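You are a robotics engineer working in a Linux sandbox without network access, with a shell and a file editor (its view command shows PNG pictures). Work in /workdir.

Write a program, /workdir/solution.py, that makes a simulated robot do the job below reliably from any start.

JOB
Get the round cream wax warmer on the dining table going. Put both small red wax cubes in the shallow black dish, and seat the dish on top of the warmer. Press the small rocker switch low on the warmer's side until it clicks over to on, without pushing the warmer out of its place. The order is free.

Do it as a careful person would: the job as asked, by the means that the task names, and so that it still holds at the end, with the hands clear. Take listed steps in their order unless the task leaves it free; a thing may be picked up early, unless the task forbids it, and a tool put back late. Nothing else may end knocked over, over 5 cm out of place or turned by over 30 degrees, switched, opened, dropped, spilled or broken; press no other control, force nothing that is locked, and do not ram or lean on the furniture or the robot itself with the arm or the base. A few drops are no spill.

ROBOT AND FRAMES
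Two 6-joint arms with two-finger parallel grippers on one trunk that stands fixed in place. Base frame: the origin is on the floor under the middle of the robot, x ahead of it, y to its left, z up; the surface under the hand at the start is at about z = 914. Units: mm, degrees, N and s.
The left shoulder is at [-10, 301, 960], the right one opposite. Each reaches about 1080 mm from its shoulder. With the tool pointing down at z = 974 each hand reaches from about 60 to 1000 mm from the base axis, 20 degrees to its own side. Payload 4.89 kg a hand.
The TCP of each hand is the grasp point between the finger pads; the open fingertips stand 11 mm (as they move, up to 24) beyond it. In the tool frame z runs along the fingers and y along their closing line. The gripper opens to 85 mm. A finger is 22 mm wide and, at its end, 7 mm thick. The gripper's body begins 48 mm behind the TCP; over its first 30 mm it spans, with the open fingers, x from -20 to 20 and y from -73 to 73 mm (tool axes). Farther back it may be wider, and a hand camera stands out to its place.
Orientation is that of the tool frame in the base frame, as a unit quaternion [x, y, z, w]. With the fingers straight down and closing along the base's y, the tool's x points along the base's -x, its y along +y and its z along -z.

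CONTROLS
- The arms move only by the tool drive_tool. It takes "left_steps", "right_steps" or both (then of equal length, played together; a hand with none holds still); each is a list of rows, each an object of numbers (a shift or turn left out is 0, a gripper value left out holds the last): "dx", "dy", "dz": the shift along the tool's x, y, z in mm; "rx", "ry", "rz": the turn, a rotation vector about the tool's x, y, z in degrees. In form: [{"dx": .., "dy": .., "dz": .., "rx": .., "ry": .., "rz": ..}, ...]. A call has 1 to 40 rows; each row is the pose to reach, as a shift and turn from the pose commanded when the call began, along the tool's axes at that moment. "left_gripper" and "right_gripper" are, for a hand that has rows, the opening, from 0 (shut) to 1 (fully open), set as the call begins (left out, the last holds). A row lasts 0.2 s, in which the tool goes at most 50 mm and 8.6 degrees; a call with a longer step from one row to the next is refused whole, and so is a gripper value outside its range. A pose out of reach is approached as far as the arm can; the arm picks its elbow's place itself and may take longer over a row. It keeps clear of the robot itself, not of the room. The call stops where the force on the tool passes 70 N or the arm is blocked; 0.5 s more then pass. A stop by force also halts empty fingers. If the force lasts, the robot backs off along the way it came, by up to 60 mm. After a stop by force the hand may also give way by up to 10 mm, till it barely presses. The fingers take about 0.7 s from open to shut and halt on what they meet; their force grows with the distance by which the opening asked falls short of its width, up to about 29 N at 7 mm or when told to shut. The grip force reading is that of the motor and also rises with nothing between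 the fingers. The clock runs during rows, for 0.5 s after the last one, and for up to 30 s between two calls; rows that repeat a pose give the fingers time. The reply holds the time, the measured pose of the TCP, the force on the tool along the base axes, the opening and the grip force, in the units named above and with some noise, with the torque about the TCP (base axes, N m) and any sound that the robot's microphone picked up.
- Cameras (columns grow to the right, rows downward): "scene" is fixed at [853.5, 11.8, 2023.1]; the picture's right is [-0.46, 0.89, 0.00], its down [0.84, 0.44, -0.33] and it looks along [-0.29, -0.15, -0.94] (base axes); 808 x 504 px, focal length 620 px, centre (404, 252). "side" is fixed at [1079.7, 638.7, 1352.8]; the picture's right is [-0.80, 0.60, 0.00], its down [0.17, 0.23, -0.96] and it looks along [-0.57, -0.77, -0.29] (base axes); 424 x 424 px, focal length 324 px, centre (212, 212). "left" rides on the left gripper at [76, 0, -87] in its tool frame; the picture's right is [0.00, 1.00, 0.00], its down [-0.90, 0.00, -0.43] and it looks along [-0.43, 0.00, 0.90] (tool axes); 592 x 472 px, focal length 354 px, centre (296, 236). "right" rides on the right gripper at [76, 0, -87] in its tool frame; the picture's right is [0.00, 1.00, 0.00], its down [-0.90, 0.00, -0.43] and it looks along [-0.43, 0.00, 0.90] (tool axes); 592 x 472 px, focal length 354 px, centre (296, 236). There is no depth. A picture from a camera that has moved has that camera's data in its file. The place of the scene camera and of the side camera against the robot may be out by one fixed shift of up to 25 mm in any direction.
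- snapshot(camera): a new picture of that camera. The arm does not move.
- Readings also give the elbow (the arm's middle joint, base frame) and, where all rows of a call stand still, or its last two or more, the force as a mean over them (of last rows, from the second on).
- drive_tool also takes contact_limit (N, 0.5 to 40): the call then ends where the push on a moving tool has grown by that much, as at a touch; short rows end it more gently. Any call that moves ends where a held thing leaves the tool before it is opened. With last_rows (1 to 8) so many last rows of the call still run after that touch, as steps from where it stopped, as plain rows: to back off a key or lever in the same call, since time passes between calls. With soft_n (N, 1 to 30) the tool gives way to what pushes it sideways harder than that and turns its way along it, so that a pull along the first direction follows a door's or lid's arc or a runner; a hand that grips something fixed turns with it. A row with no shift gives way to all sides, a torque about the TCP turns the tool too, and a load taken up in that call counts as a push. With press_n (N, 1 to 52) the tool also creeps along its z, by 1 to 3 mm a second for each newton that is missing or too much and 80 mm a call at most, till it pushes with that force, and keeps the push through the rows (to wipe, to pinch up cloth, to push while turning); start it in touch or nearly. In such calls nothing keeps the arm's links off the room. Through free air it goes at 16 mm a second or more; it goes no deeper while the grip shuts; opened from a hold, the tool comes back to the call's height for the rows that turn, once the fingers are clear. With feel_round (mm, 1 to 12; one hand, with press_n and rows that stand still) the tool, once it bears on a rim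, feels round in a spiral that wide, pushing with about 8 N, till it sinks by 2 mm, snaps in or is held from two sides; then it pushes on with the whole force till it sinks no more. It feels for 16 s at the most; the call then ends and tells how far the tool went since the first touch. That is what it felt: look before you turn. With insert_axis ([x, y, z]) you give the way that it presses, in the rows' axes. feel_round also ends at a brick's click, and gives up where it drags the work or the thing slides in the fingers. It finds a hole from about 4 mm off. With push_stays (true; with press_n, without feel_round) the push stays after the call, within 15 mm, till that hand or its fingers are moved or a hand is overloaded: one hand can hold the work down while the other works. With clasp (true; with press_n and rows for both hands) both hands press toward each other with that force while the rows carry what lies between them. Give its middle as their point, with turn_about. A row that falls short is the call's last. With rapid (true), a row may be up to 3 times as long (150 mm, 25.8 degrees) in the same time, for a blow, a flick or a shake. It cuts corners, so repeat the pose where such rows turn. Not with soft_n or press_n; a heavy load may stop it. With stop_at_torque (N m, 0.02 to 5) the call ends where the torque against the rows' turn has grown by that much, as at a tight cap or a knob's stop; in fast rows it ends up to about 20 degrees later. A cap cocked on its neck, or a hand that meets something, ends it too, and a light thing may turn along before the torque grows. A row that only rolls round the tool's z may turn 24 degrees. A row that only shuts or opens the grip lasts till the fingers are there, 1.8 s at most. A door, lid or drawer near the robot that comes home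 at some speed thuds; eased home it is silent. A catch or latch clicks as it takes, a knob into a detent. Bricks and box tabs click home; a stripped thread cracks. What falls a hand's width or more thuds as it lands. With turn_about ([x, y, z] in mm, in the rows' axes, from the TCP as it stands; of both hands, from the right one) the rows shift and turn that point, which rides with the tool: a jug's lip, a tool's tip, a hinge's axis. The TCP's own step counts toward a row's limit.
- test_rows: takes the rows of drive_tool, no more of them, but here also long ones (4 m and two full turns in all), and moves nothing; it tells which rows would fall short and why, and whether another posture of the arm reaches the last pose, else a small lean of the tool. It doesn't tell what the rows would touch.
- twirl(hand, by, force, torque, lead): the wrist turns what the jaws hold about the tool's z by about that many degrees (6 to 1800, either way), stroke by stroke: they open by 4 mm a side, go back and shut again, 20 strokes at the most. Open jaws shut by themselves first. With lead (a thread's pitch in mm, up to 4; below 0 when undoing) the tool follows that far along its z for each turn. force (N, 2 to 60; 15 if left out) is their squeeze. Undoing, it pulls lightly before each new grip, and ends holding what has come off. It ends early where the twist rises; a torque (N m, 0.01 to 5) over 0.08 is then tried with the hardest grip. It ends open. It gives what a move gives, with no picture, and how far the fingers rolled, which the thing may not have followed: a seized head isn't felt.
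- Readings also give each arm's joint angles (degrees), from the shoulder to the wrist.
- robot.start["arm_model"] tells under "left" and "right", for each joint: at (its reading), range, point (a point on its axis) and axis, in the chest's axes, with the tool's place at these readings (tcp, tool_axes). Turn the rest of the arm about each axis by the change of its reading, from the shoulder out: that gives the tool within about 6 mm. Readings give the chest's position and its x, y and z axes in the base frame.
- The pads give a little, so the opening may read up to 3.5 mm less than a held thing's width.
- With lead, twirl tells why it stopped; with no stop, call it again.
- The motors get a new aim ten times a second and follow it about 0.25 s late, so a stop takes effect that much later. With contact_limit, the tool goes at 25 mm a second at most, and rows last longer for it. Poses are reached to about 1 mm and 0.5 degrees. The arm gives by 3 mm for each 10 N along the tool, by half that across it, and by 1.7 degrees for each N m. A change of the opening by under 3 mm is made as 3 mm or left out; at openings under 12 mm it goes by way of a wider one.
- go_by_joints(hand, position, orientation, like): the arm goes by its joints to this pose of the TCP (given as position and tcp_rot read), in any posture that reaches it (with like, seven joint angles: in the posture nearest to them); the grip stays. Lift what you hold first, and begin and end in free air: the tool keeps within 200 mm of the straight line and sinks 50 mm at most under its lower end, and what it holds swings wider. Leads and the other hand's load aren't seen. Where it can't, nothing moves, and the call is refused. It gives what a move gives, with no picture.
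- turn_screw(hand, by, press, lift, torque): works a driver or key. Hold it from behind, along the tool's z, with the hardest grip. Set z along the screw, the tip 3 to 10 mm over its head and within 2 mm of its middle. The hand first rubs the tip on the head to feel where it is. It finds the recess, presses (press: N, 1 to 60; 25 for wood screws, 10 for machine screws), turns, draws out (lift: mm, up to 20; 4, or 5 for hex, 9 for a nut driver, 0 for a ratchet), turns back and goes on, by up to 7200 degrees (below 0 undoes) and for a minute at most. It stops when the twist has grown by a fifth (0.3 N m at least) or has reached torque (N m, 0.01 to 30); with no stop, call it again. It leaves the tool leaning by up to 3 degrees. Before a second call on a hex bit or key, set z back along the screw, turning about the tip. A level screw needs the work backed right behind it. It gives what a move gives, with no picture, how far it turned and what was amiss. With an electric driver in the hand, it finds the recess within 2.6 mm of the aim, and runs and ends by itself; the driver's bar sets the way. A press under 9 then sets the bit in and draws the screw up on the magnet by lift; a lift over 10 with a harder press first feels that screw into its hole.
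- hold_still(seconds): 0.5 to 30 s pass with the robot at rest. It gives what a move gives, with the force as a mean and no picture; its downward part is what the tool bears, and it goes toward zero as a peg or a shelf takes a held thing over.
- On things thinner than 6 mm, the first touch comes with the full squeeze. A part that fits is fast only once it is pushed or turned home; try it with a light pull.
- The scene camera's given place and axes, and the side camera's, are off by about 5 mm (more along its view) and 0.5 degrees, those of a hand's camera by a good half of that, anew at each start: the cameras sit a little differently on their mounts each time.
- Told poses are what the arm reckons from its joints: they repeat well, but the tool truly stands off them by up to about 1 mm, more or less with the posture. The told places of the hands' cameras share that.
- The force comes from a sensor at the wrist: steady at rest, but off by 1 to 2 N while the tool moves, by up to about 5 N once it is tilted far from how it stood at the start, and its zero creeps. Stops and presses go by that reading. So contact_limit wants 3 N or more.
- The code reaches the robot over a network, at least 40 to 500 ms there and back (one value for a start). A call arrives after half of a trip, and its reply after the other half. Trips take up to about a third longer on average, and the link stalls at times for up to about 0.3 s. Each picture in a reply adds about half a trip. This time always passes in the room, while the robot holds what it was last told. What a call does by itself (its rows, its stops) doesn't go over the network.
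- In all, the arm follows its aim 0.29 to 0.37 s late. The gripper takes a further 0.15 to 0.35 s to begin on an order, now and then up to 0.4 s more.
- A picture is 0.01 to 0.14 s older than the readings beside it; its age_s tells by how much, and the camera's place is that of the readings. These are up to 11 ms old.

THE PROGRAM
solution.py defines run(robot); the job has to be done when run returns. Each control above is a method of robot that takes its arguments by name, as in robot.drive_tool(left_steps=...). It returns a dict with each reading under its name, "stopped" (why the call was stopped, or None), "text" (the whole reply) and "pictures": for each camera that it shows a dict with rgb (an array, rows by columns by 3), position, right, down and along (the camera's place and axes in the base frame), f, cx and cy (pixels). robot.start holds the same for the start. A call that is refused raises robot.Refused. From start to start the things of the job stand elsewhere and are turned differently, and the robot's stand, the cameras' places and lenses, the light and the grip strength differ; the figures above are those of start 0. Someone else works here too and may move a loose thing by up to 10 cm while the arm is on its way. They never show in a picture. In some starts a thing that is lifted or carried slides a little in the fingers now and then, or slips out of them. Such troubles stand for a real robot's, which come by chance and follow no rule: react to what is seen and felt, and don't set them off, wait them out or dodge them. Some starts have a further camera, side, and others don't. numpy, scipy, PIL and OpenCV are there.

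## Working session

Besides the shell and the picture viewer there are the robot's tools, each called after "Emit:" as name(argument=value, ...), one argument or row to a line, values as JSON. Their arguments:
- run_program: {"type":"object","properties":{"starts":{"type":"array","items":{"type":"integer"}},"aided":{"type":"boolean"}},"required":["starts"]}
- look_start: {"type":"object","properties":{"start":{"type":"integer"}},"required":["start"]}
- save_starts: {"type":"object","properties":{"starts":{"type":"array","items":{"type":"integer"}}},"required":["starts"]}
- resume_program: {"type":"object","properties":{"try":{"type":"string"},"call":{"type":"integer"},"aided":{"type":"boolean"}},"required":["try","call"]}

Start 0 reads:
clock: 0.0
left_position: [380.0, 77.2, 1236.9]
left_tcp_rot: [0.0, 1.0, 0.0, 0.0]
left_ft_force: [0.0, 0.0, 0.0]
left_torque: [0.0, 0.0, 0.0]
left_opening: 85.2
left_gripper_force: 0.1
left_joint angles: [30.3, -4.2, 0.0, 80.2, 76.0, 90.0, 30.3]
left_elbow: [30.0, 429.9, 1383.9]
right_position: [496.7, -260.2, 1227.6]
right_tcp_rot: [0.001, 1.0, -0.001, -0.001]
right_ft_force: [0.0, 0.0, 0.0]
right_torque: [0.0, 0.0, 0.0]
right_opening: 85.2
right_gripper_force: 0.1
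right_joint angles: [3.4, -4.9, 0.0, 82.2, 77.2, 90.1, 3.4]
right_elbow: [23.1, -415.1, 1383.0]
chest position: [0.0, 0.0, 959.9]
chest axes: [[1.0, 0.0, 0.0], [0.0, 1.0, 0.0], [0.0, 0.0, 1.0]]
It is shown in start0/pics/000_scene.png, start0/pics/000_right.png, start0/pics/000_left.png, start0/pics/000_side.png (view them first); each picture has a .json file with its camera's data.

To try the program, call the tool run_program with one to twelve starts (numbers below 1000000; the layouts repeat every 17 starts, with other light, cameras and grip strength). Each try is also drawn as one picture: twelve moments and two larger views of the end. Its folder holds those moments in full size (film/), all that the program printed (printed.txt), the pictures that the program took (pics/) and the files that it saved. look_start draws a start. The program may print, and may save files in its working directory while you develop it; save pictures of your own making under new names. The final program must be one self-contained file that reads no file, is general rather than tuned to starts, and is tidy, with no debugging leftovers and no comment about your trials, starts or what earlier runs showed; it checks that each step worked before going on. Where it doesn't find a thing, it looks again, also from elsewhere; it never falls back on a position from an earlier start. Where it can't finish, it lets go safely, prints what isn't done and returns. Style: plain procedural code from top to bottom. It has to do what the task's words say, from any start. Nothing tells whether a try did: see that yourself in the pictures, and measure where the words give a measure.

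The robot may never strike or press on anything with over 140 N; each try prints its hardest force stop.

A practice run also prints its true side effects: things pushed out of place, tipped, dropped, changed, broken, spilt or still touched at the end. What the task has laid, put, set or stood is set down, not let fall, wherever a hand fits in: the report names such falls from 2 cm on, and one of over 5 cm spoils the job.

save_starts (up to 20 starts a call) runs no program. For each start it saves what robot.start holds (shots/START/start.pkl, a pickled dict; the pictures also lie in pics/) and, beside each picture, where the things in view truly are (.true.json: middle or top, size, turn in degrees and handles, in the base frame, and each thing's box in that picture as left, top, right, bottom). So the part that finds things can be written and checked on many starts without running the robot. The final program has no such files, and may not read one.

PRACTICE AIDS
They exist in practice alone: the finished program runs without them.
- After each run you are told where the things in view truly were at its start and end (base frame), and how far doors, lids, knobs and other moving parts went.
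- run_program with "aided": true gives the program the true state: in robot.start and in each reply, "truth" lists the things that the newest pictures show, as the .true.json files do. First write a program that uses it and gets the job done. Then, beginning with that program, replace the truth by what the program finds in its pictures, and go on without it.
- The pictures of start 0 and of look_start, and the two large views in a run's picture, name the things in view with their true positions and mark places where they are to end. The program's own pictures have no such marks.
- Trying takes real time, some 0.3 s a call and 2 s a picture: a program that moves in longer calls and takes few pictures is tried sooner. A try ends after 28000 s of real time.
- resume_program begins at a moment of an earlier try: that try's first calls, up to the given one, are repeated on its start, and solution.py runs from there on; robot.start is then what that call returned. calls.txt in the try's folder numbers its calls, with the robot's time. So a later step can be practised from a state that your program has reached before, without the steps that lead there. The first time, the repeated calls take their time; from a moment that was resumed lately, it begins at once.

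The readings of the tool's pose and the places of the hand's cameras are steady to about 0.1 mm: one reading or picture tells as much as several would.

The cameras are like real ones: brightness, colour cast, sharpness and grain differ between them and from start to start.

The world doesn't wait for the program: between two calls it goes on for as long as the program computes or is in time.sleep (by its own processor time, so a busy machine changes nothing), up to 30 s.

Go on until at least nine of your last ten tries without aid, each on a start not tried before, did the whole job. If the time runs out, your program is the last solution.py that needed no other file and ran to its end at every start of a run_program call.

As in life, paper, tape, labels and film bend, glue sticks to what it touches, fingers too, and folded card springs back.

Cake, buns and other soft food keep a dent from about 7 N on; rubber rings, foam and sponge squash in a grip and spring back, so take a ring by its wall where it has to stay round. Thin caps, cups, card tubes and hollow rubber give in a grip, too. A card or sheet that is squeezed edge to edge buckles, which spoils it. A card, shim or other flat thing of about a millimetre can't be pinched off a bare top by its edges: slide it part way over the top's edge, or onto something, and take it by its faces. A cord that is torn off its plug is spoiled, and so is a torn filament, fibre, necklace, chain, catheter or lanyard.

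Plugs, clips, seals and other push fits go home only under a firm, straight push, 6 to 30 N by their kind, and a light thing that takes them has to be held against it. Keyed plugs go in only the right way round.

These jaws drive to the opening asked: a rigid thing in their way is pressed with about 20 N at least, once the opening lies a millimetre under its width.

```bash
cd /workdir; ls -laR . | head -50; cat start0/pics/*.json; nproc; free -g; python3 -c "import cv2,scipy,numpy;print(cv2.__version__,scipy.__version__,numpy.__version__)"; python3 --version; pip list 2>/dev/null
```

```text
.:
total 16
drwxr-xr-x  4 agent agent 4096 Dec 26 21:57 .
drwxr-xr-x 22 root  root  4096 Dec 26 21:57 ..
drwxr-xr-x  2 agent agent 4096 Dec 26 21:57 pics
drwxr-xr-x  3 agent agent 4096 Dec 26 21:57 start0

./pics:
total 8
drwxr-xr-x 2 agent agent 4096 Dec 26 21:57 .
drwxr-xr-x 4 agent agent 4096 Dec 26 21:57 ..

./start0:
total 12
drwxr-xr-x 3 agent agent 4096 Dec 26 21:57 .
drwxr-xr-x 4 agent agent 4096 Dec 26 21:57 ..
drwxr-xr-x 2 agent agent 4096 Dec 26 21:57 pics

./start0/pics:
total 1556
drwxr-xr-x 2 agent agent   4096 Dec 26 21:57 .
drwxr-xr-x 3 agent agent   4096 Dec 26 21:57 ..
-rw-r--r-- 1 agent agent    189 Jan  1  1970 000_left.json
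-rw-r--r-- 1 agent agent 399667 Jan  1  1970 000_left.png
-rw-r--r-- 1 agent agent    193 Jan  1  1970 000_right.json
-rw-r--r-- 1 agent agent 317246 Jan  1  1970 000_right.png
-rw-r--r-- 1 agent agent    194 Jan  1  1970 000_scene.json
-rw-r--r-- 1 agent agent 565404 Jan  1  1970 000_scene.png
-rw-r--r-- 1 agent agent    196 Jan  1  1970 000_side.json
-rw-r--r-- 1 agent agent 275478 Jan  1  1970 000_side.png
{"position": [303.5, 77.4, 1323.2], "right": [0.0002, 1.0, 0.0012], "down": [0.9024, -0.0006, 0.431], "along": [0.431, 0.001, -0.9024], "f": 354.5, "cx": 296.0, "cy": 236.0, "age_s": 0.045}{"position": [420.8, -259.8, 1314.0], "right": [0.0013, 1.0, -0.0001], "down": [0.903, -0.001, 0.4296], "along": [0.4296, -0.0007, -0.903], "f": 354.5, "cx": 296.0, "cy": 236.0, "age_s": 0.042}{"position": [853.5, 11.8, 2023.1], "right": [-0.4632, 0.8862, 0.0], "down": [0.8361, 0.437, -0.3317], "along": [-0.2939, -0.1536, -0.9434], "f": 619.6, "cx": 404.0, "cy": 252.0, "age_s": 0.027}{"position": [1079.7, 638.7, 1352.8], "right": [-0.8006, 0.5991, 0.0], "down": [0.173, 0.2312, -0.9574], "along": [-0.5736, -0.7665, -0.2887], "f": 324.5, "cx": 212.0, "cy": 212.0, "age_s": 0.031}2
               total        used        free      shared  buff/cache   available
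Mem:               3           0           3           0           0           3
Swap:              0           0           0
4.12.0 1.16.1 2.3.5
Python 3.13.15
```

View /workdir/start0/pics/000_scene.png

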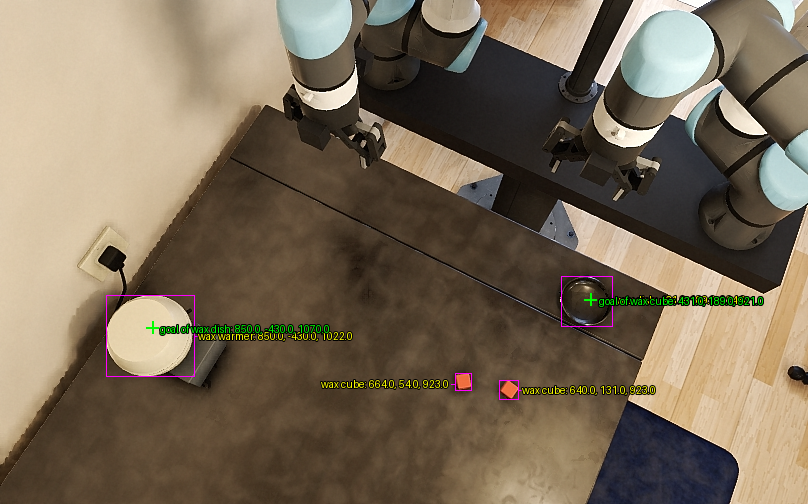

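View /workdir/start0/pics/000_right.png

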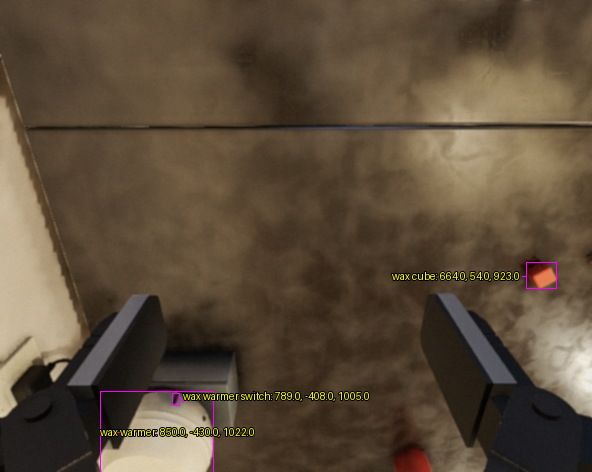

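View /workdir/start0/pics/000_left.png

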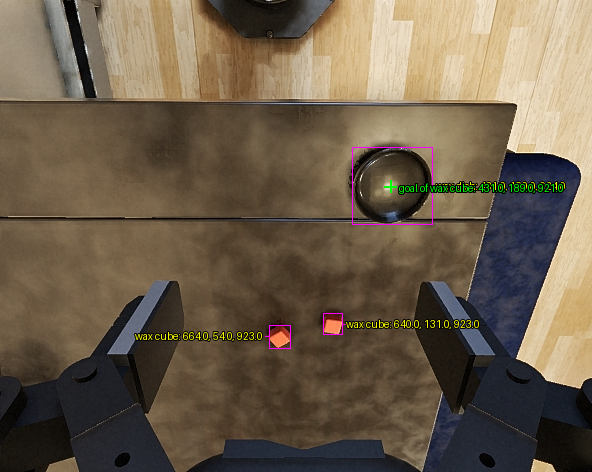

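View /workdir/start0/pics/000_side.png

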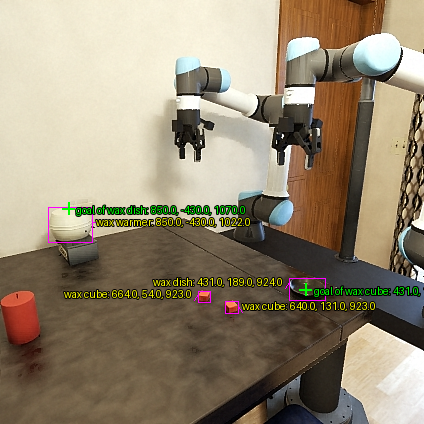

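Emit:
save_starts(
  starts=[0,1,2,3,4,5,6,7,8,9,10,11,12,13,14,15,16,17,18,19],
)

```text
shots/0: start.pkl, pics/000_scene.true.json, pics/000_right.true.json, pics/000_left.true.json, pics/000_side.true.json
shots/1: start.pkl, pics/000_scene.true.json, pics/000_right.true.json, pics/000_left.true.json, pics/000_side.true.json
shots/2: start.pkl, pics/000_scene.true.json, pics/000_right.true.json, pics/000_left.true.json, pics/000_side.true.json
shots/3: start.pkl, pics/000_scene.true.json, pics/000_right.true.json, pics/000_left.true.json, pics/000_side.true.json
shots/4: start.pkl, pics/000_scene.true.json, pics/000_right.true.json, pics/000_left.true.json, pics/000_side.true.json
shots/5: start.pkl, pics/000_scene.true.json, pics/000_right.true.json, pics/000_left.true.json, pics/000_side.true.json
shots/6: start.pkl, pics/000_scene.true.json, pics/000_right.true.json, pics/000_left.true.json, pics/000_side.true.json
shots/7: start.pkl, pics/000_scene.true.json, pics/000_right.true.json, pics/000_left.true.json, pics/000_side.true.json
shots/8: start.pkl, pics/000_scene.true.json, pics/000_right.true.json, pics/000_left.true.json, pics/000_side.true.json
shots/9: start.pkl, pics/000_scene.true.json, pics/000_right.true.json, pics/000_left.true.json, pics/000_side.true.json
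shots/10: start.pkl, pics/000_scene.true.json, pics/000_right.true.json, pics/000_left.true.json, pics/000_side.true.json
shots/11: start.pkl, pics/000_scene.true.json, pics/000_right.true.json, pics/000_left.true.json, pics/000_side.true.json
shots/12: start.pkl, pics/000_scene.true.json, pics/000_right.true.json, pics/000_left.true.json, pics/000_side.true.json
shots/13: start.pkl, pics/000_scene.true.json, pics/000_right.true.json, pics/000_left.true.json, pics/000_side.true.json
shots/14: start.pkl, pics/000_scene.true.json, pics/000_right.true.json, pics/000_left.true.json, pics/000_side.true.json
shots/15: start.pkl, pics/000_scene.true.json, pics/000_right.true.json, pics/000_left.true.json, pics/000_side.true.json
shots/16: start.pkl, pics/000_scene.true.json, pics/000_right.true.json, pics/000_left.true.json, pics/000_side.true.json
shots/17: start.pkl, pics/000_scene.true.json, pics/000_right.true.json, pics/000_left.true.json, pics/000_side.true.json
shots/18: start.pkl, pics/000_scene.true.json, pics/000_right.true.json, pics/000_left.true.json, pics/000_side.true.json
shots/19: start.pkl, pics/000_scene.true.json, pics/000_right.true.json, pics/000_left.true.json, pics/000_side.true.json
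```

```bash
cd /workdir; ls shots/0 shots/0/pics; for f in shots/0/pics/*.true.json; do echo $f; cat $f; echo; done; python3 -c "
import pickle
s=pickle.load(open('shots/0/start.pkl','rb'))
for k,v in s.items():
    if k=='pictures':
        for c,p in v.items(): print(c,{a:(b if a!='rgb' else b.shape) for a,b in p.items()})
    else: print(k,':',v)
"
```

```text
shots/0:
pics
start.pkl

shots/0/pics:
000_left.json
000_left.png
000_left.true.json
000_right.json
000_right.png
000_right.true.json
000_scene.json
000_scene.png
000_scene.true.json
000_side.json
000_side.png
000_side.true.json
shots/0/pics/000_left.true.json
{"time_s": 0.0, "things": [{"name": "wax cube", "centre": [640.0, 131.0, 923.0], "size": [24.0, 24.0, 18.0], "yaw": 80.0, "tilt": 0, "foot_top_z": [914.0, 932.0], "box": [323, 313, 342, 334]}, {"name": "wax dish", "centre": [431.0, 189.0, 924.0], "size": [92.0, 88.0, 20.0], "yaw": 132.0, "tilt": 0, "foot_top_z": [914.0, 934.0], "box": [352, 147, 432, 224]}, {"name": "wax cube", "centre": [664.0, 54.0, 923.0], "size": [24.0, 24.0, 18.0], "yaw": 126.0, "tilt": 0, "foot_top_z": [914.0, 932.0], "box": [269, 325, 290, 348]}, {"name": "wax warmer", "centre": [850.0, -430.0, 1022.0], "size": [131.0, 131.0, 90.0], "yaw": -170.0, "tilt": 0, "foot_top_z": [977.0, 1067.0]}, {"name": "wax warmer switch", "centre": [789.0, -408.0, 1005.0], "handles": [[785.0, -406.0, 1003.0]], "moves": "turns", "axis": [0.34, 0.94, 0.0], "pivot": [794.0, -410.0, 1007.0], "now": -0.0, "shut_open": [0.0, 40.0]}]}
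shots/0/pics/000_right.true.json
{"time_s": 0.0, "things": [{"name": "wax cube", "centre": [640.0, 131.0, 923.0], "size": [24.0, 24.0, 18.0], "yaw": 80.0, "tilt": 0, "foot_top_z": [914.0, 932.0]}, {"name": "wax dish", "centre": [431.0, 189.0, 924.0], "size": [92.0, 88.0, 20.0], "yaw": 132.0, "tilt": 0, "foot_top_z": [914.0, 934.0]}, {"name": "wax cube", "centre": [664.0, 54.0, 923.0], "size": [24.0, 24.0, 18.0], "yaw": 126.0, "tilt": 0, "foot_top_z": [914.0, 932.0], "box": [526, 262, 556, 288]}, {"name": "wax warmer", "centre": [850.0, -430.0, 1022.0], "size": [131.0, 131.0, 90.0], "yaw": -170.0, "tilt": 0, "foot_top_z": [977.0, 1067.0], "box": [100, 391, 213, 472]}, {"name": "wax warmer switch", "centre": [789.0, -408.0, 1005.0], "handles": [[785.0, -406.0, 1003.0]], "moves": "turns", "axis": [0.34, 0.94, 0.0], "pivot": [794.0, -410.0, 1007.0], "now": -0.0, "shut_open": [0.0, 40.0], "box": [172, 393, 179, 405]}]}
shots/0/pics/000_scene.true.json
{"time_s": 0.0, "things": [{"name": "wax cube", "centre": [640.0, 131.0, 923.0], "size": [24.0, 24.0, 18.0], "yaw": 80.0, "tilt": 0, "foot_top_z": [914.0, 932.0], "box": [499, 380, 518, 399]}, {"name": "wax dish", "centre": [431.0, 189.0, 924.0], "size": [92.0, 88.0, 20.0], "yaw": 132.0, "tilt": 0, "foot_top_z": [914.0, 934.0], "box": [561, 276, 612, 326]}, {"name": "wax cube", "centre": [664.0, 54.0, 923.0], "size": [24.0, 24.0, 18.0], "yaw": 126.0, "tilt": 0, "foot_top_z": [914.0, 932.0], "box": [455, 373, 471, 390]}, {"name": "wax warmer", "centre": [850.0, -430.0, 1022.0], "size": [131.0, 131.0, 90.0], "yaw": -170.0, "tilt": 0, "foot_top_z": [977.0, 1067.0], "box": [106, 295, 194, 376]}, {"name": "wax warmer switch", "centre": [789.0, -408.0, 1005.0], "handles": [[785.0, -406.0, 1003.0]], "moves": "turns", "axis": [0.34, 0.94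, 0.0], "pivot": [794.0, -410.0, 1007.0], "now": -0.0, "shut_open": [0.0, 40.0]}]}
shots/0/pics/000_side.true.json
{"time_s": 0.0, "things": [{"name": "wax cube", "centre": [640.0, 131.0, 923.0], "size": [24.0, 24.0, 18.0], "yaw": 80.0, "tilt": 0, "foot_top_z": [914.0, 932.0], "box": [225, 301, 238, 313]}, {"name": "wax dish", "centre": [431.0, 189.0, 924.0], "size": [92.0, 88.0, 20.0], "yaw": 132.0, "tilt": 0, "foot_top_z": [914.0, 934.0], "box": [289, 278, 325, 300]}, {"name": "wax cube", "centre": [664.0, 54.0, 923.0], "size": [24.0, 24.0, 18.0], "yaw": 126.0, "tilt": 0, "foot_top_z": [914.0, 932.0], "box": [198, 291, 210, 302]}, {"name": "wax warmer", "centre": [850.0, -430.0, 1022.0], "size": [131.0, 131.0, 90.0], "yaw": -170.0, "tilt": 0, "foot_top_z": [977.0, 1067.0], "box": [48, 207, 92, 242]}, {"name": "wax warmer switch", "centre": [789.0, -408.0, 1005.0], "handles": [[785.0, -406.0, 1003.0]], "moves": "turns", "axis": [0.34, 0.94, 0.0], "pivot": [794.0, -410.0, 1007.0], "now": -0.0, "shut_open": [0.0, 40.0]}]}
stopped : None
text : clock: 0.0
left_position: [380.0, 77.2, 1236.9]
left_tcp_rot: [0.0, 1.0, 0.0, 0.0]
left_ft_force: [0.0, 0.0, 0.0]
left_torque: [0.0, 0.0, 0.0]
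left_opening: 85.2
left_gripper_force: 0.1
left_joint angles: [30.3, -4.2, 0.0, 80.2, 76.0, 90.0, 30.3]
left_elbow: [30.0, 429.9, 1383.9]
right_position: [496.7, -260.2, 1227.6]
right_tcp_rot: [0.001, 1.0, -0.001, -0.001]
right_ft_force: [0.0, 0.0, 0.0]
right_torque: [0.0, 0.0, 0.0]
right_opening: 85.2
right_gripper_force: 0.1
right_joint angles: [3.4, -4.9, 0.0, 82.2, 77.2, 90.1, 3.4]
right_elbow: [23.1, -415.1, 1383.0]
chest position: [0.0, 0.0, 959.9]
chest axes: [[1.0, 0.0, 0.0], [0.0, 1.0, 0.0], [0.0, 0.0, 1.0]]
clock : 0.0
left_position : [380.0, 77.2, 1236.9]
left_tcp_rot : [0.0, 1.0, 0.0, 0.0]
left_ft_force : [0.0, 0.0, 0.0]
left_torque : [0.0, 0.0, 0.0]
left_opening : 85.2
left_gripper_force : 0.1
left_joint angles : [30.3, -4.2, 0.0, 80.2, 76.0, 90.0, 30.3]
left_elbow : [30.0, 429.9, 1383.9]
right_position : [496.7, -260.2, 1227.6]
right_tcp_rot : [0.001, 1.0, -0.001, -0.001]
right_ft_force : [0.0, 0.0, 0.0]
right_torque : [0.0, 0.0, 0.0]
right_opening : 85.2
right_gripper_force : 0.1
right_joint angles : [3.4, -4.9, 0.0, 82.2, 77.2, 90.1, 3.4]
right_elbow : [23.1, -415.1, 1383.0]
chest position : [0.0, 0.0, 959.9]
chest axes : [[1.0, 0.0, 0.0], [0.0, 1.0, 0.0], [0.0, 0.0, 1.0]]
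scene {'position': array([ 853.5,   11.8, 2023.1]), 'right': array([-0.4632,  0.8862,  0.    ]), 'down': array([ 0.8361,  0.437 , -0.3317]), 'along': array([-0.2939, -0.1536, -0.9434]), 'f': 619.6, 'cx': 404.0, 'cy': 252.0, 'age_s': 0.027, 'rgb': (504, 808, 3)}
right {'position': array([ 420.8, -259.8, 1314. ]), 'right': array([ 1.3e-03,  1.0e+00, -1.0e-04]), 'down': array([ 0.903 , -0.001 ,  0.4296]), 'along': array([ 4.296e-01, -7.000e-04, -9.030e-01]), 'f': 354.5, 'cx': 296.0, 'cy': 236.0, 'age_s': 0.042, 'rgb': (472, 592, 3)}
left {'position': array([ 303.5,   77.4, 1323.2]), 'right': array([2.0e-04, 1.0e+00, 1.2e-03]), 'down': array([ 9.024e-01, -6.000e-04,  4.310e-01]), 'along': array([ 0.431 ,  0.001 , -0.9024]), 'f': 354.5, 'cx': 296.0, 'cy': 236.0, 'age_s': 0.045, 'rgb': (472, 592, 3)}
side {'position': array([1079.7,  638.7, 1352.8]), 'right': array([-0.8006,  0.5991,  0.    ]), 'down': array([ 0.173 ,  0.2312, -0.9574]), 'along': array([-0.5736, -0.7665, -0.2887]), 'f': 324.5, 'cx': 212.0, 'cy': 212.0, 'age_s': 0.031, 'rgb': (424, 424, 3)}
arm_model : {'left': {'at': [30.33, -4.2, 0.0, 80.16, 75.97, 89.98, 30.32], 'range': [[-170.0, 170.0], [-95.0, 112.0], [0.0, 0.0], [2.0, 164.0], [-66.0, 273.0], [-170.0, 170.0], [-175.0, 175.0]], 'point': [[60.0, 420.0, 0.0], [-9.7, 300.9, 0.0], [-9.7, 300.9, 0.0], [29.6, 429.7, 423.9], [357.9, 237.6, 518.9], [293.7, 128.0, 518.9], [380.0, 77.4, 418.9]], 'axis': [[0.0, 0.0, -1.0], [0.505, 0.8631, 0.0], [0.0, 0.0, 0.0], [0.505, 0.8631, 0.0], [-0.505, -0.8631, 0.0], [0.8631, -0.505, 0.0001], [0.0, 0.0003, 1.0]], 'slides': [False, False, False, False, False, False, False], 'tcp': [380.0, 77.4, 276.9], 'tool_axes': [[-1.0, 0.0003, 0.0], [0.0003, 1.0, -0.0003], [0.0, -0.0003, -1.0]]}, 'right': {'at': [3.38, -4.94, 0.0, 82.22, 77.19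, 90.07, 3.45], 'range': [[-170.0, 170.0], [-95.0, 112.0], [0.0, 0.0], [2.0, 164.0], [-66.0, 273.0], [-170.0, 170.0], [-175.0, 175.0]], 'point': [[60.0, -420.0, 0.0], [51.9, -282.2, 0.0], [51.9, -282.2, 0.0], [23.0, -415.2, 423.4], [404.7, -392.7, 509.7], [397.3, -265.9, 509.7], [497.0, -260.1, 409.6]], 'axis': [[0.0, 0.0, 1.0], [-0.0589, 0.9983, 0.0], [0.0, 0.0, 0.0], [-0.0589, 0.9983, 0.0], [0.0589, -0.9983, 0.0], [-0.9983, -0.0589, 0.0015], [-0.0014, -0.0012, -1.0]], 'slides': [False, False, False, False, False, False, False], 'tcp': [496.8, -260.3, 267.5], 'tool_axes': [[-1.0, 0.0013, 0.0014], [0.0013, 1.0, -0.0012], [-0.0014, -0.0012, -1.0]]}}
```

```bash
cd /workdir; cat > summ.py <<'E'
import pickle,json,glob,sys,numpy as np
for i in map(int,sys.argv[1:]):
    s=pickle.load(open(f'shots/{i}/start.pkl','rb'))
    t=json.load(open(f'shots/{i}/pics/000_scene.true.json'))['things']
    print(i,list(s['pictures']),'L',s['left_position'],'R',s['right_position'],'chest',s['chest position'], 'f',[p['f'] for p in s['pictures'].values()])
    print('    scene',s['pictures']['scene']['position'],s['pictures']['scene']['along'])
    for o in t:
        if 'size' in o: print('    ',o['name'],o['centre'],o['size'],o['yaw'],o['foot_top_z'],'box' in o)
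        else: print('    ',o['name'],o['centre'],o['handles'],o['axis'],o['pivot'],o['now'],o['shut_open'],'box' in o)
E
python3 summ.py $(seq 0 19)
python3 - <<'E'
import pickle,numpy as np,cv2
ims=[]
for i in range(20):
    s=pickle.load(open(f'/workdir/shots/{i}/start.pkl','rb'))
    im=s['pictures']['scene']['rgb'][:,:,::-1].copy()
    cv2.putText(im,str(i),(10,30),0,1,(0,255,0),2)
    ims.append(im)
for k in range(0,20,6):
    g=ims[k:k+6]
    while len(g)<6: g.append(np.zeros_like(g[0]))
    cv2.imwrite(f'/workdir/pics/sc{k}.jpg',np.vstack([np.hstack(g[j:j+2]) for j in (0,2,4)]))
E
```

```text
0 ['scene', 'right', 'left', 'side'] L [380.0, 77.2, 1236.9] R [496.7, -260.2, 1227.6] chest [0.0, 0.0, 959.9] f [619.6, 354.5, 354.5, 324.5]
    scene [ 853.5   11.8 2023.1] [-0.2939 -0.1536 -0.9434]
     wax cube [640.0, 131.0, 923.0] [24.0, 24.0, 18.0] 80.0 [914.0, 932.0] True
     wax dish [431.0, 189.0, 924.0] [92.0, 88.0, 20.0] 132.0 [914.0, 934.0] True
     wax cube [664.0, 54.0, 923.0] [24.0, 24.0, 18.0] 126.0 [914.0, 932.0] True
     wax warmer [850.0, -430.0, 1022.0] [131.0, 131.0, 90.0] -170.0 [977.0, 1067.0] True
     wax warmer switch [789.0, -408.0, 1005.0] [[785.0, -406.0, 1003.0]] [0.34, 0.94, 0.0] [794.0, -410.0, 1007.0] -0.0 [0.0, 40.0] False
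1 ['scene', 'right', 'left', 'side'] L [386.4, 34.1, 1270.8] R [436.5, -351.6, 1227.6] chest [0.1, -0.1, 960.1] f [445.7, 354.5, 354.5, 429.7]
    scene [ 798.5 -219.8 2061.9] [-0.1749  0.0466 -0.9835]
     wax cube [507.0, 155.0, 923.0] [24.0, 24.0, 18.0] -41.0 [914.0, 932.0] True
     wax dish [716.0, -201.0, 924.0] [92.0, 88.0, 20.0] -143.0 [914.0, 934.0] True
     wax cube [635.0, -92.0, 923.0] [24.0, 24.0, 18.0] 137.0 [914.0, 932.0] True
     wax warmer [900.0, -480.0, 1022.0] [131.0, 131.0, 90.0] -170.0 [977.0, 1067.0] True
     wax warmer switch [839.0, -458.0, 1005.0] [[835.0, -456.0, 1003.0]] [0.34, 0.94, 0.0] [844.0, -460.0, 1007.0] -0.0 [0.0, 40.0] False
2 ['scene', 'right', 'left', 'side'] L [382.9, 64.2, 1249.0] R [460.7, -319.4, 1229.1] chest [0.0, -0.1, 960.1] f [545.6, 354.5, 354.5, 506.3]
    scene [ 816.3  -44.9 2035.9] [-0.0462 -0.1318 -0.9902]
     wax cube [821.0, 150.0, 923.0] [24.0, 24.0, 18.0] -89.0 [914.0, 932.0] True
     wax dish [677.0, -116.0, 924.0] [92.0, 88.0, 20.0] 91.0 [914.0, 934.0] True
     wax cube [762.0, -42.0, 923.0] [24.0, 24.0, 18.0] -69.0 [914.0, 932.0] True
     wax warmer [950.0, -480.0, 1022.0] [131.0, 131.0, 90.0] -170.0 [977.0, 1067.0] True
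     wax warmer switch [889.0, -458.0, 1005.0] [[885.0, -456.0, 1003.0]] [0.34, 0.94, 0.0] [894.0, -460.0, 1007.0] -0.0 [0.0, 40.0] False
3 ['scene', 'right', 'left', 'side'] L [387.6, 19.9, 1189.6] R [405.8, -386.7, 1229.7] chest [-0.0, -0.0, 959.9] f [692.4, 354.5, 354.5, 355.7]
    scene [ 742.1 -147.2 1993.4] [-0.22   -0.1795 -0.9589]
     wax cube [600.0, -112.0, 923.0] [24.0, 24.0, 18.0] -10.0 [914.0, 932.0] True
     wax dish [435.0, -33.0, 924.0] [92.0, 88.0, 20.0] 154.0 [914.0, 934.0] True
     wax cube [713.0, -324.0, 923.0] [24.0, 24.0, 18.0] -14.0 [914.0, 932.0] True
     wax warmer [850.0, -430.0, 1022.0] [131.0, 131.0, 90.0] -170.0 [977.0, 1067.0] True
     wax warmer switch [789.0, -408.0, 1005.0] [[785.0, -406.0, 1003.0]] [0.34, 0.94, 0.0] [794.0, -409.0, 1007.0] -0.0 [0.0, 40.0] True
4 ['scene', 'right', 'left', 'side'] L [368.2, 121.4, 1249.1] R [486.7, -278.1, 1237.8] chest [-0.0, -0.3, 960.0] f [525.5, 354.5, 354.5, 457.3]
    scene [ 880.8  118.3 2004.3] [-0.1693 -0.2165 -0.9615]
     wax cube [812.0, 272.0, 923.0] [24.0, 24.0, 18.0] -153.0 [914.0, 932.0] True
     wax dish [785.0, 157.0, 924.0] [92.0, 88.0, 20.0] -103.0 [914.0, 934.0] True
     wax cube [626.0, -11.0, 923.0] [24.0, 24.0, 18.0] -145.0 [914.0, 932.0] True
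     wax warmer [900.0, -430.0, 1022.0] [131.0, 131.0, 90.0] -170.0 [977.0, 1067.0] True
     wax warmer switch [839.0, -408.0, 1005.0] [[835.0, -406.0, 1003.0]] [0.34, 0.94, 0.0] [844.0, -410.0, 1007.0] -0.0 [0.0, 40.0] False
5 ['scene', 'right', 'left', 'side'] L [385.0, 46.8, 1280.1] R [446.8, -338.8, 1238.5] chest [-0.1, 0.1, 959.9] f [549.9, 354.5, 354.5, 360.8]
    scene [ 728.2   47.4 1974. ] [-0.0313 -0.2421 -0.9697]
     wax cube [740.0, -89.0, 923.0] [24.0, 24.0, 18.0] -169.0 [914.0, 932.0] True
     wax dish [691.0, 24.0, 924.0] [92.0, 88.0, 20.0] 85.0 [914.0, 934.0] True
     wax cube [980.0, 121.0, 923.0] [24.0, 24.0, 18.0] 148.0 [914.0, 932.0] True
     wax warmer [950.0, -430.0, 1022.0] [131.0, 131.0, 90.0] -170.0 [977.0, 1067.0] True
     wax warmer switch [889.0, -408.0, 1005.0] [[885.0, -406.0, 1003.0]] [0.34, 0.94, 0.0] [894.0, -410.0, 1007.0] -0.0 [0.0, 40.0] False
6 ['scene', 'right', 'left', 'side'] L [386.8, 26.6, 1216.4] R [440.5, -346.5, 1250.9] chest [0.1, -0.1, 960.1] f [492.9, 354.5, 354.5, 582.5]
    scene [ 758.9 -118.  2007. ] [-0.0608 -0.1553 -0.986 ]
     wax cube [640.0, -99.0, 923.0] [24.0, 24.0, 18.0] 152.0 [914.0, 932.0] True
     wax dish [703.0, -200.0, 924.0] [92.0, 88.0, 20.0] 113.0 [914.0, 934.0] True
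     wax cube [752.0, 142.0, 923.0] [24.0, 24.0, 18.0] 25.0 [914.0, 932.0] True
     wax warmer [900.0, -480.0, 1022.0] [131.0, 131.0, 90.0] -170.0 [977.0, 1067.0] True
     wax warmer switch [839.0, -458.0, 1005.0] [[835.0, -456.0, 1003.0]] [0.34, 0.94, 0.0] [844.0, -460.0, 1007.0] -0.0 [0.0, 40.0] False
7 ['scene', 'right', 'left', 'side'] L [383.4, 60.8, 1246.3] R [355.6, -313.6, 1315.4] chest [0.0, -0.0, 960.0] f [601.9, 354.5, 354.5, 344.0]
    scene [ 681.1  -92.6 2026.5] [-0.0482 -0.101  -0.9937]
     wax cube [608.0, 103.0, 923.0] [24.0, 24.0, 18.0] -110.0 [914.0, 932.0] True
     wax dish [535.0, -229.0, 924.0] [92.0, 88.0, 20.0] 1.0 [914.0, 934.0] True
     wax cube [885.0, 67.0, 923.0] [24.0, 24.0, 18.0] -86.0 [914.0, 932.0] True
     wax warmer [900.0, -430.0, 1022.0] [131.0, 131.0, 90.0] -170.0 [977.0, 1067.0] True
8 ['scene', 'right', 'left', 'side'] L [456.5, 128.2, 1210.5] R [447.8, -338.0, 1222.9] chest [0.2, 0.1, 960.2] f [651.8, 354.5, 354.5, 379.0]
    scene [ 799.3 -113.6 2066.3] [-0.189  -0.0794 -0.9788]
     wax cube [754.0, 163.0, 923.0] [24.0, 24.0, 18.0] 82.0 [914.0, 932.0] True
     wax dish [460.0, 105.0, 924.0] [92.0, 88.0, 20.0] 69.0 [914.0, 934.0] True
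     wax cube [657.0, 63.0, 923.0] [24.0, 24.0, 18.0] 62.0 [914.0, 932.0] True
     wax warmer [900.0, -480.0, 1022.0] [131.0, 131.0, 90.0] -170.0 [977.0, 1067.0] True
     wax warmer switch [839.0, -458.0, 1005.0] [[835.0, -456.0, 1003.0]] [0.34, 0.94, 0.0] [844.0, -460.0, 1007.0] -0.0 [0.0, 40.0] False
9 ['scene', 'right', 'left', 'side'] L [383.7, 60.7, 1283.8] R [522.8, -367.4, 1226.8] chest [-0.1, 0.3, 960.1] f [525.9, 354.5, 354.5, 422.2]
    scene [ 697.9 -356.8 2044.1] [ 0.0096  0.1855 -0.9826]
     wax cube [691.0, -133.0, 923.0] [24.0, 24.0, 18.0] 10.0 [914.0, 932.0] True
     wax dish [529.0, -78.0, 924.0] [92.0, 88.0, 20.0] 53.0 [914.0, 934.0] True
     wax cube [827.0, 253.0, 923.0] [24.0, 24.0, 18.0] -124.0 [914.0, 932.0] True
     wax warmer [850.0, -480.0, 1022.0] [131.0, 131.0, 90.0] -170.0 [977.0, 1067.0] True
     wax warmer switch [789.0, -458.0, 1005.0] [[785.0, -456.0, 1003.0]] [0.34, 0.94, 0.0] [794.0, -460.0, 1007.0] -0.0 [0.0, 40.0] False
     pocket change tin lid [843.0, -475.0, 973.0] [[895.0, -475.0, 973.0]] [0.0, -1.0, 0.0] [796.0, -475.0, 970.0] -0.0 [0.0, 108.0] True
     wax warmer plug [770.0, -638.0, 1000.0] [36.0, 40.0, 43.0] 180.0 [980.0, 1020.0] True
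     pocket change tin [841.0, -475.0, 941.0] [150.0, 90.0, 55.0] 90.0 [914.0, 969.0] True
10 ['scene', 'right', 'left', 'side'] L [383.2, 59.0, 1240.8] R [427.6, -362.5, 1274.7] chest [-0.0, 0.1, 960.2] f [559.9, 354.5, 354.5, 535.4]
    scene [ 781.7  -44.8 2009.6] [-0.0592 -0.1598 -0.9854]
     wax cube [764.0, 119.0, 923.0] [24.0, 24.0, 18.0] -12.0 [914.0, 932.0] True
     wax dish [798.0, -263.0, 924.0] [92.0, 88.0, 20.0] -144.0 [914.0, 934.0] True
     wax cube [917.0, 37.0, 923.0] [24.0, 24.0, 18.0] -107.0 [914.0, 932.0] True
     wax warmer [950.0, -430.0, 1022.0] [131.0, 131.0, 90.0] -170.0 [977.0, 1067.0] True
     wax warmer switch [889.0, -408.0, 1005.0] [[885.0, -406.0, 1003.0]] [0.34, 0.94, 0.0] [894.0, -410.0, 1007.0] -0.0 [0.0, 40.0] False
11 ['scene', 'right', 'left', 'side'] L [386.7, 33.6, 1249.9] R [389.7, -402.8, 1217.0] chest [0.1, -0.0, 960.0] f [648.8, 354.5, 354.5, 399.2]
    scene [ 855.8 -127.6 1946.4] [-0.2738 -0.1699 -0.9466]
     wax cube [601.0, -46.0, 923.0] [24.0, 24.0, 18.0] 34.0 [914.0, 932.0] True
     wax dish [619.0, -218.0, 924.0] [92.0, 88.0, 20.0] -150.0 [914.0, 934.0] True
     wax cube [761.0, -23.0, 923.0] [24.0, 24.0, 18.0] -52.0 [914.0, 932.0] True
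     wax warmer [900.0, -480.0, 1022.0] [131.0, 131.0, 90.0] -170.0 [977.0, 1067.0] True
12 ['scene', 'right', 'left', 'side'] L [388.2, 4.3, 1230.9] R [371.7, -294.9, 1302.4] chest [0.0, 0.1, 960.0] f [692.4, 354.5, 354.5, 438.5]
    scene [ 754.2 -219.6 2002. ] [-0.0802 -0.048  -0.9956]
     wax cube [591.0, -30.0, 923.0] [24.0, 24.0, 18.0] 63.0 [914.0, 932.0] True
     wax dish [865.0, -273.0, 924.0] [92.0, 88.0, 20.0] -153.0 [914.0, 934.0] True
     wax cube [760.0, -177.0, 923.0] [24.0, 24.0, 18.0] -77.0 [914.0, 932.0] True
     wax warmer [950.0, -480.0, 1022.0] [131.0, 131.0, 90.0] -170.0 [977.0, 1067.0] True
     wax warmer switch [889.0, -458.0, 1005.0] [[885.0, -456.0, 1003.0]] [0.34, 0.94, 0.0] [894.0, -460.0, 1007.0] -0.0 [0.0, 40.0] True
13 ['scene', 'right', 'left', 'side'] L [378.9, 83.9, 1234.7] R [511.0, -419.8, 1242.7] chest [-0.0, 0.1, 959.9] f [488.8, 354.5, 354.5, 334.7]
    scene [ 628.5  -45.  2016.2] [-0.0037 -0.1024 -0.9947]
     wax cube [640.0, 165.0, 923.0] [24.0, 24.0, 18.0] -25.0 [914.0, 932.0] True
     wax dish [765.0, -190.0, 924.0] [92.0, 88.0, 20.0] -124.0 [914.0, 934.0] True
     wax cube [763.0, 15.0, 923.0] [24.0, 24.0, 18.0] 134.0 [914.0, 932.0] True
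     wax warmer [900.0, -430.0, 1022.0] [131.0, 131.0, 90.0] -170.0 [977.0, 1067.0] True
     wax warmer switch [839.0, -408.0, 1005.0] [[835.0, -406.0, 1003.0]] [0.34, 0.94, 0.0] [844.0, -410.0, 1007.0] -0.0 [0.0, 40.0] False
     wax warmer plug [820.0, -588.0, 1000.0] [36.0, 40.0, 43.0] 180.0 [980.0, 1020.0] True
14 ['scene', 'right', 'left', 'side'] L [464.3, 97.6, 1189.7] R [338.9, -189.3, 1296.7] chest [-0.0, 0.1, 960.1] f [568.2, 354.5, 354.5, 421.7]
    scene [ 880.    87.4 1948.8] [-0.157  -0.2761 -0.9482]
     wax cube [695.0, 16.0, 923.0] [24.0, 24.0, 18.0] -9.0 [914.0, 932.0] True
     wax dish [931.0, 67.0, 924.0] [92.0, 88.0, 20.0] 163.0 [914.0, 934.0] True
     wax cube [897.0, -154.0, 923.0] [24.0, 24.0, 18.0] 142.0 [914.0, 932.0] True
     wax warmer [950.0, -430.0, 1022.0] [131.0, 131.0, 90.0] -170.0 [977.0, 1067.0] True
15 ['scene', 'right', 'left', 'side'] L [468.6, 73.2, 1189.5] R [441.3, -344.7, 1270.5] chest [-0.1, 0.1, 960.1] f [568.7, 354.5, 354.5, 335.2]
    scene [ 619.9 -319.5 2015.8] [ 0.1134  0.2482 -0.9621]
     wax cube [694.0, 274.0, 923.0] [24.0, 24.0, 18.0] -130.0 [914.0, 932.0] True
     wax dish [667.0, -96.0, 924.0] [92.0, 88.0, 20.0] 164.0 [914.0, 934.0] True
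     wax cube [763.0, 123.0, 923.0] [24.0, 24.0, 18.0] 70.0 [914.0, 932.0] True
     wax warmer [900.0, -430.0, 1022.0] [131.0, 131.0, 90.0] -170.0 [977.0, 1067.0] True
     wax warmer switch [839.0, -408.0, 1005.0] [[835.0, -406.0, 1003.0]] [0.34, 0.94, 0.0] [844.0, -410.0, 1007.0] -0.0 [0.0, 40.0] False
16 ['scene', 'right', 'left', 'side'] L [385.6, 42.6, 1287.6] R [483.7, -404.1, 1232.0] chest [-0.1, -0.2, 960.1] f [649.1, 354.5, 354.5, 337.9]
    scene [ 662.6 -171.9 2008.7] [-0.0768 -0.0612 -0.9952]
     wax cube [467.0, -50.0, 923.0] [24.0, 24.0, 18.0] -97.0 [914.0, 932.0] True
     wax dish [774.0, -276.0, 924.0] [92.0, 88.0, 20.0] 112.0 [914.0, 934.0] True
     wax cube [641.0, -272.0, 923.0] [24.0, 24.0, 18.0] -128.0 [914.0, 932.0] True
     wax warmer [900.0, -430.0, 1022.0] [131.0, 131.0, 90.0] -170.0 [977.0, 1067.0] True
     wax warmer switch [839.0, -408.0, 1005.0] [[835.0, -406.0, 1003.0]] [0.34, 0.94, 0.0] [844.0, -409.0, 1007.0] -0.0 [0.0, 40.0] False
     wax warmer plug [820.0, -588.0, 1000.0] [36.0, 40.0, 43.0] -180.0 [980.0, 1020.0] True
17 ['scene', 'right', 'left', 'side'] L [364.3, 133.3, 1312.1] R [459.5, -320.5, 1228.7] chest [-0.0, -0.0, 960.1] f [615.1, 354.5, 354.5, 452.9]
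    scene [ 473.4 -300.7 2062.2] [ 0.1015  0.2097 -0.9725]
     wax cube [640.0, 131.0, 923.0] [24.0, 24.0, 18.0] 80.0 [914.0, 932.0] True
     wax dish [431.0, 189.0, 924.0] [92.0, 88.0, 20.0] 132.0 [914.0, 934.0] True
     wax cube [664.0, 54.0, 923.0] [24.0, 24.0, 18.0] 126.0 [914.0, 932.0] True
     wax warmer [850.0, -430.0, 1022.0] [131.0, 131.0, 90.0] -170.0 [977.0, 1067.0] True
     wax warmer switch [789.0, -408.0, 1005.0] [[785.0, -406.0, 1003.0]] [0.34, 0.94, 0.0] [794.0, -410.0, 1007.0] -0.0 [0.0, 40.0] False
18 ['scene', 'right', 'left', 'side'] L [385.3, 45.7, 1279.4] R [391.6, -401.0, 1253.7] chest [-0.0, 0.0, 960.0] f [628.1, 354.5, 354.5, 315.1]
    scene [1006.6 -163.5 1999.3] [-0.3751 -0.0374 -0.9262]
     wax cube [507.0, 155.0, 923.0] [24.0, 24.0, 18.0] -41.0 [914.0, 932.0] True
     wax dish [716.0, -201.0, 924.0] [92.0, 88.0, 20.0] -143.0 [914.0, 934.0] True
     wax cube [635.0, -92.0, 923.0] [24.0, 24.0, 18.0] 137.0 [914.0, 932.0] True
     wax warmer [900.0, -480.0, 1022.0] [131.0, 131.0, 90.0] -170.0 [977.0, 1067.0] True
     wax warmer switch [839.0, -458.0, 1005.0] [[835.0, -456.0, 1003.0]] [0.34, 0.94, 0.0] [844.0, -459.0, 1007.0] -0.0 [0.0, 40.0] False
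19 ['scene', 'right', 'left', 'side'] L [380.4, 78.1, 1277.3] R [402.1, -251.8, 1287.4] chest [-0.1, -0.1, 959.9] f [563.1, 354.5, 354.5, 549.2]
    scene [ 858.1  -71.2 2033.7] [-0.132  -0.1369 -0.9817]
     wax cube [821.0, 150.0, 923.0] [24.0, 24.0, 18.0] -89.0 [914.0, 932.0] True
     wax dish [677.0, -116.0, 924.0] [92.0, 88.0, 20.0] 91.0 [914.0, 934.0] True
     wax cube [762.0, -42.0, 923.0] [24.0, 24.0, 18.0] -69.0 [914.0, 932.0] True
     wax warmer [950.0, -480.0, 1022.0] [131.0, 131.0, 90.0] -170.0 [977.0, 1067.0] True
     wax warmer switch [889.0, -458.0, 1005.0] [[885.0, -456.0, 1003.0]] [0.34, 0.94, 0.0] [894.0, -460.0, 1007.0] -0.0 [0.0, 40.0] False
```

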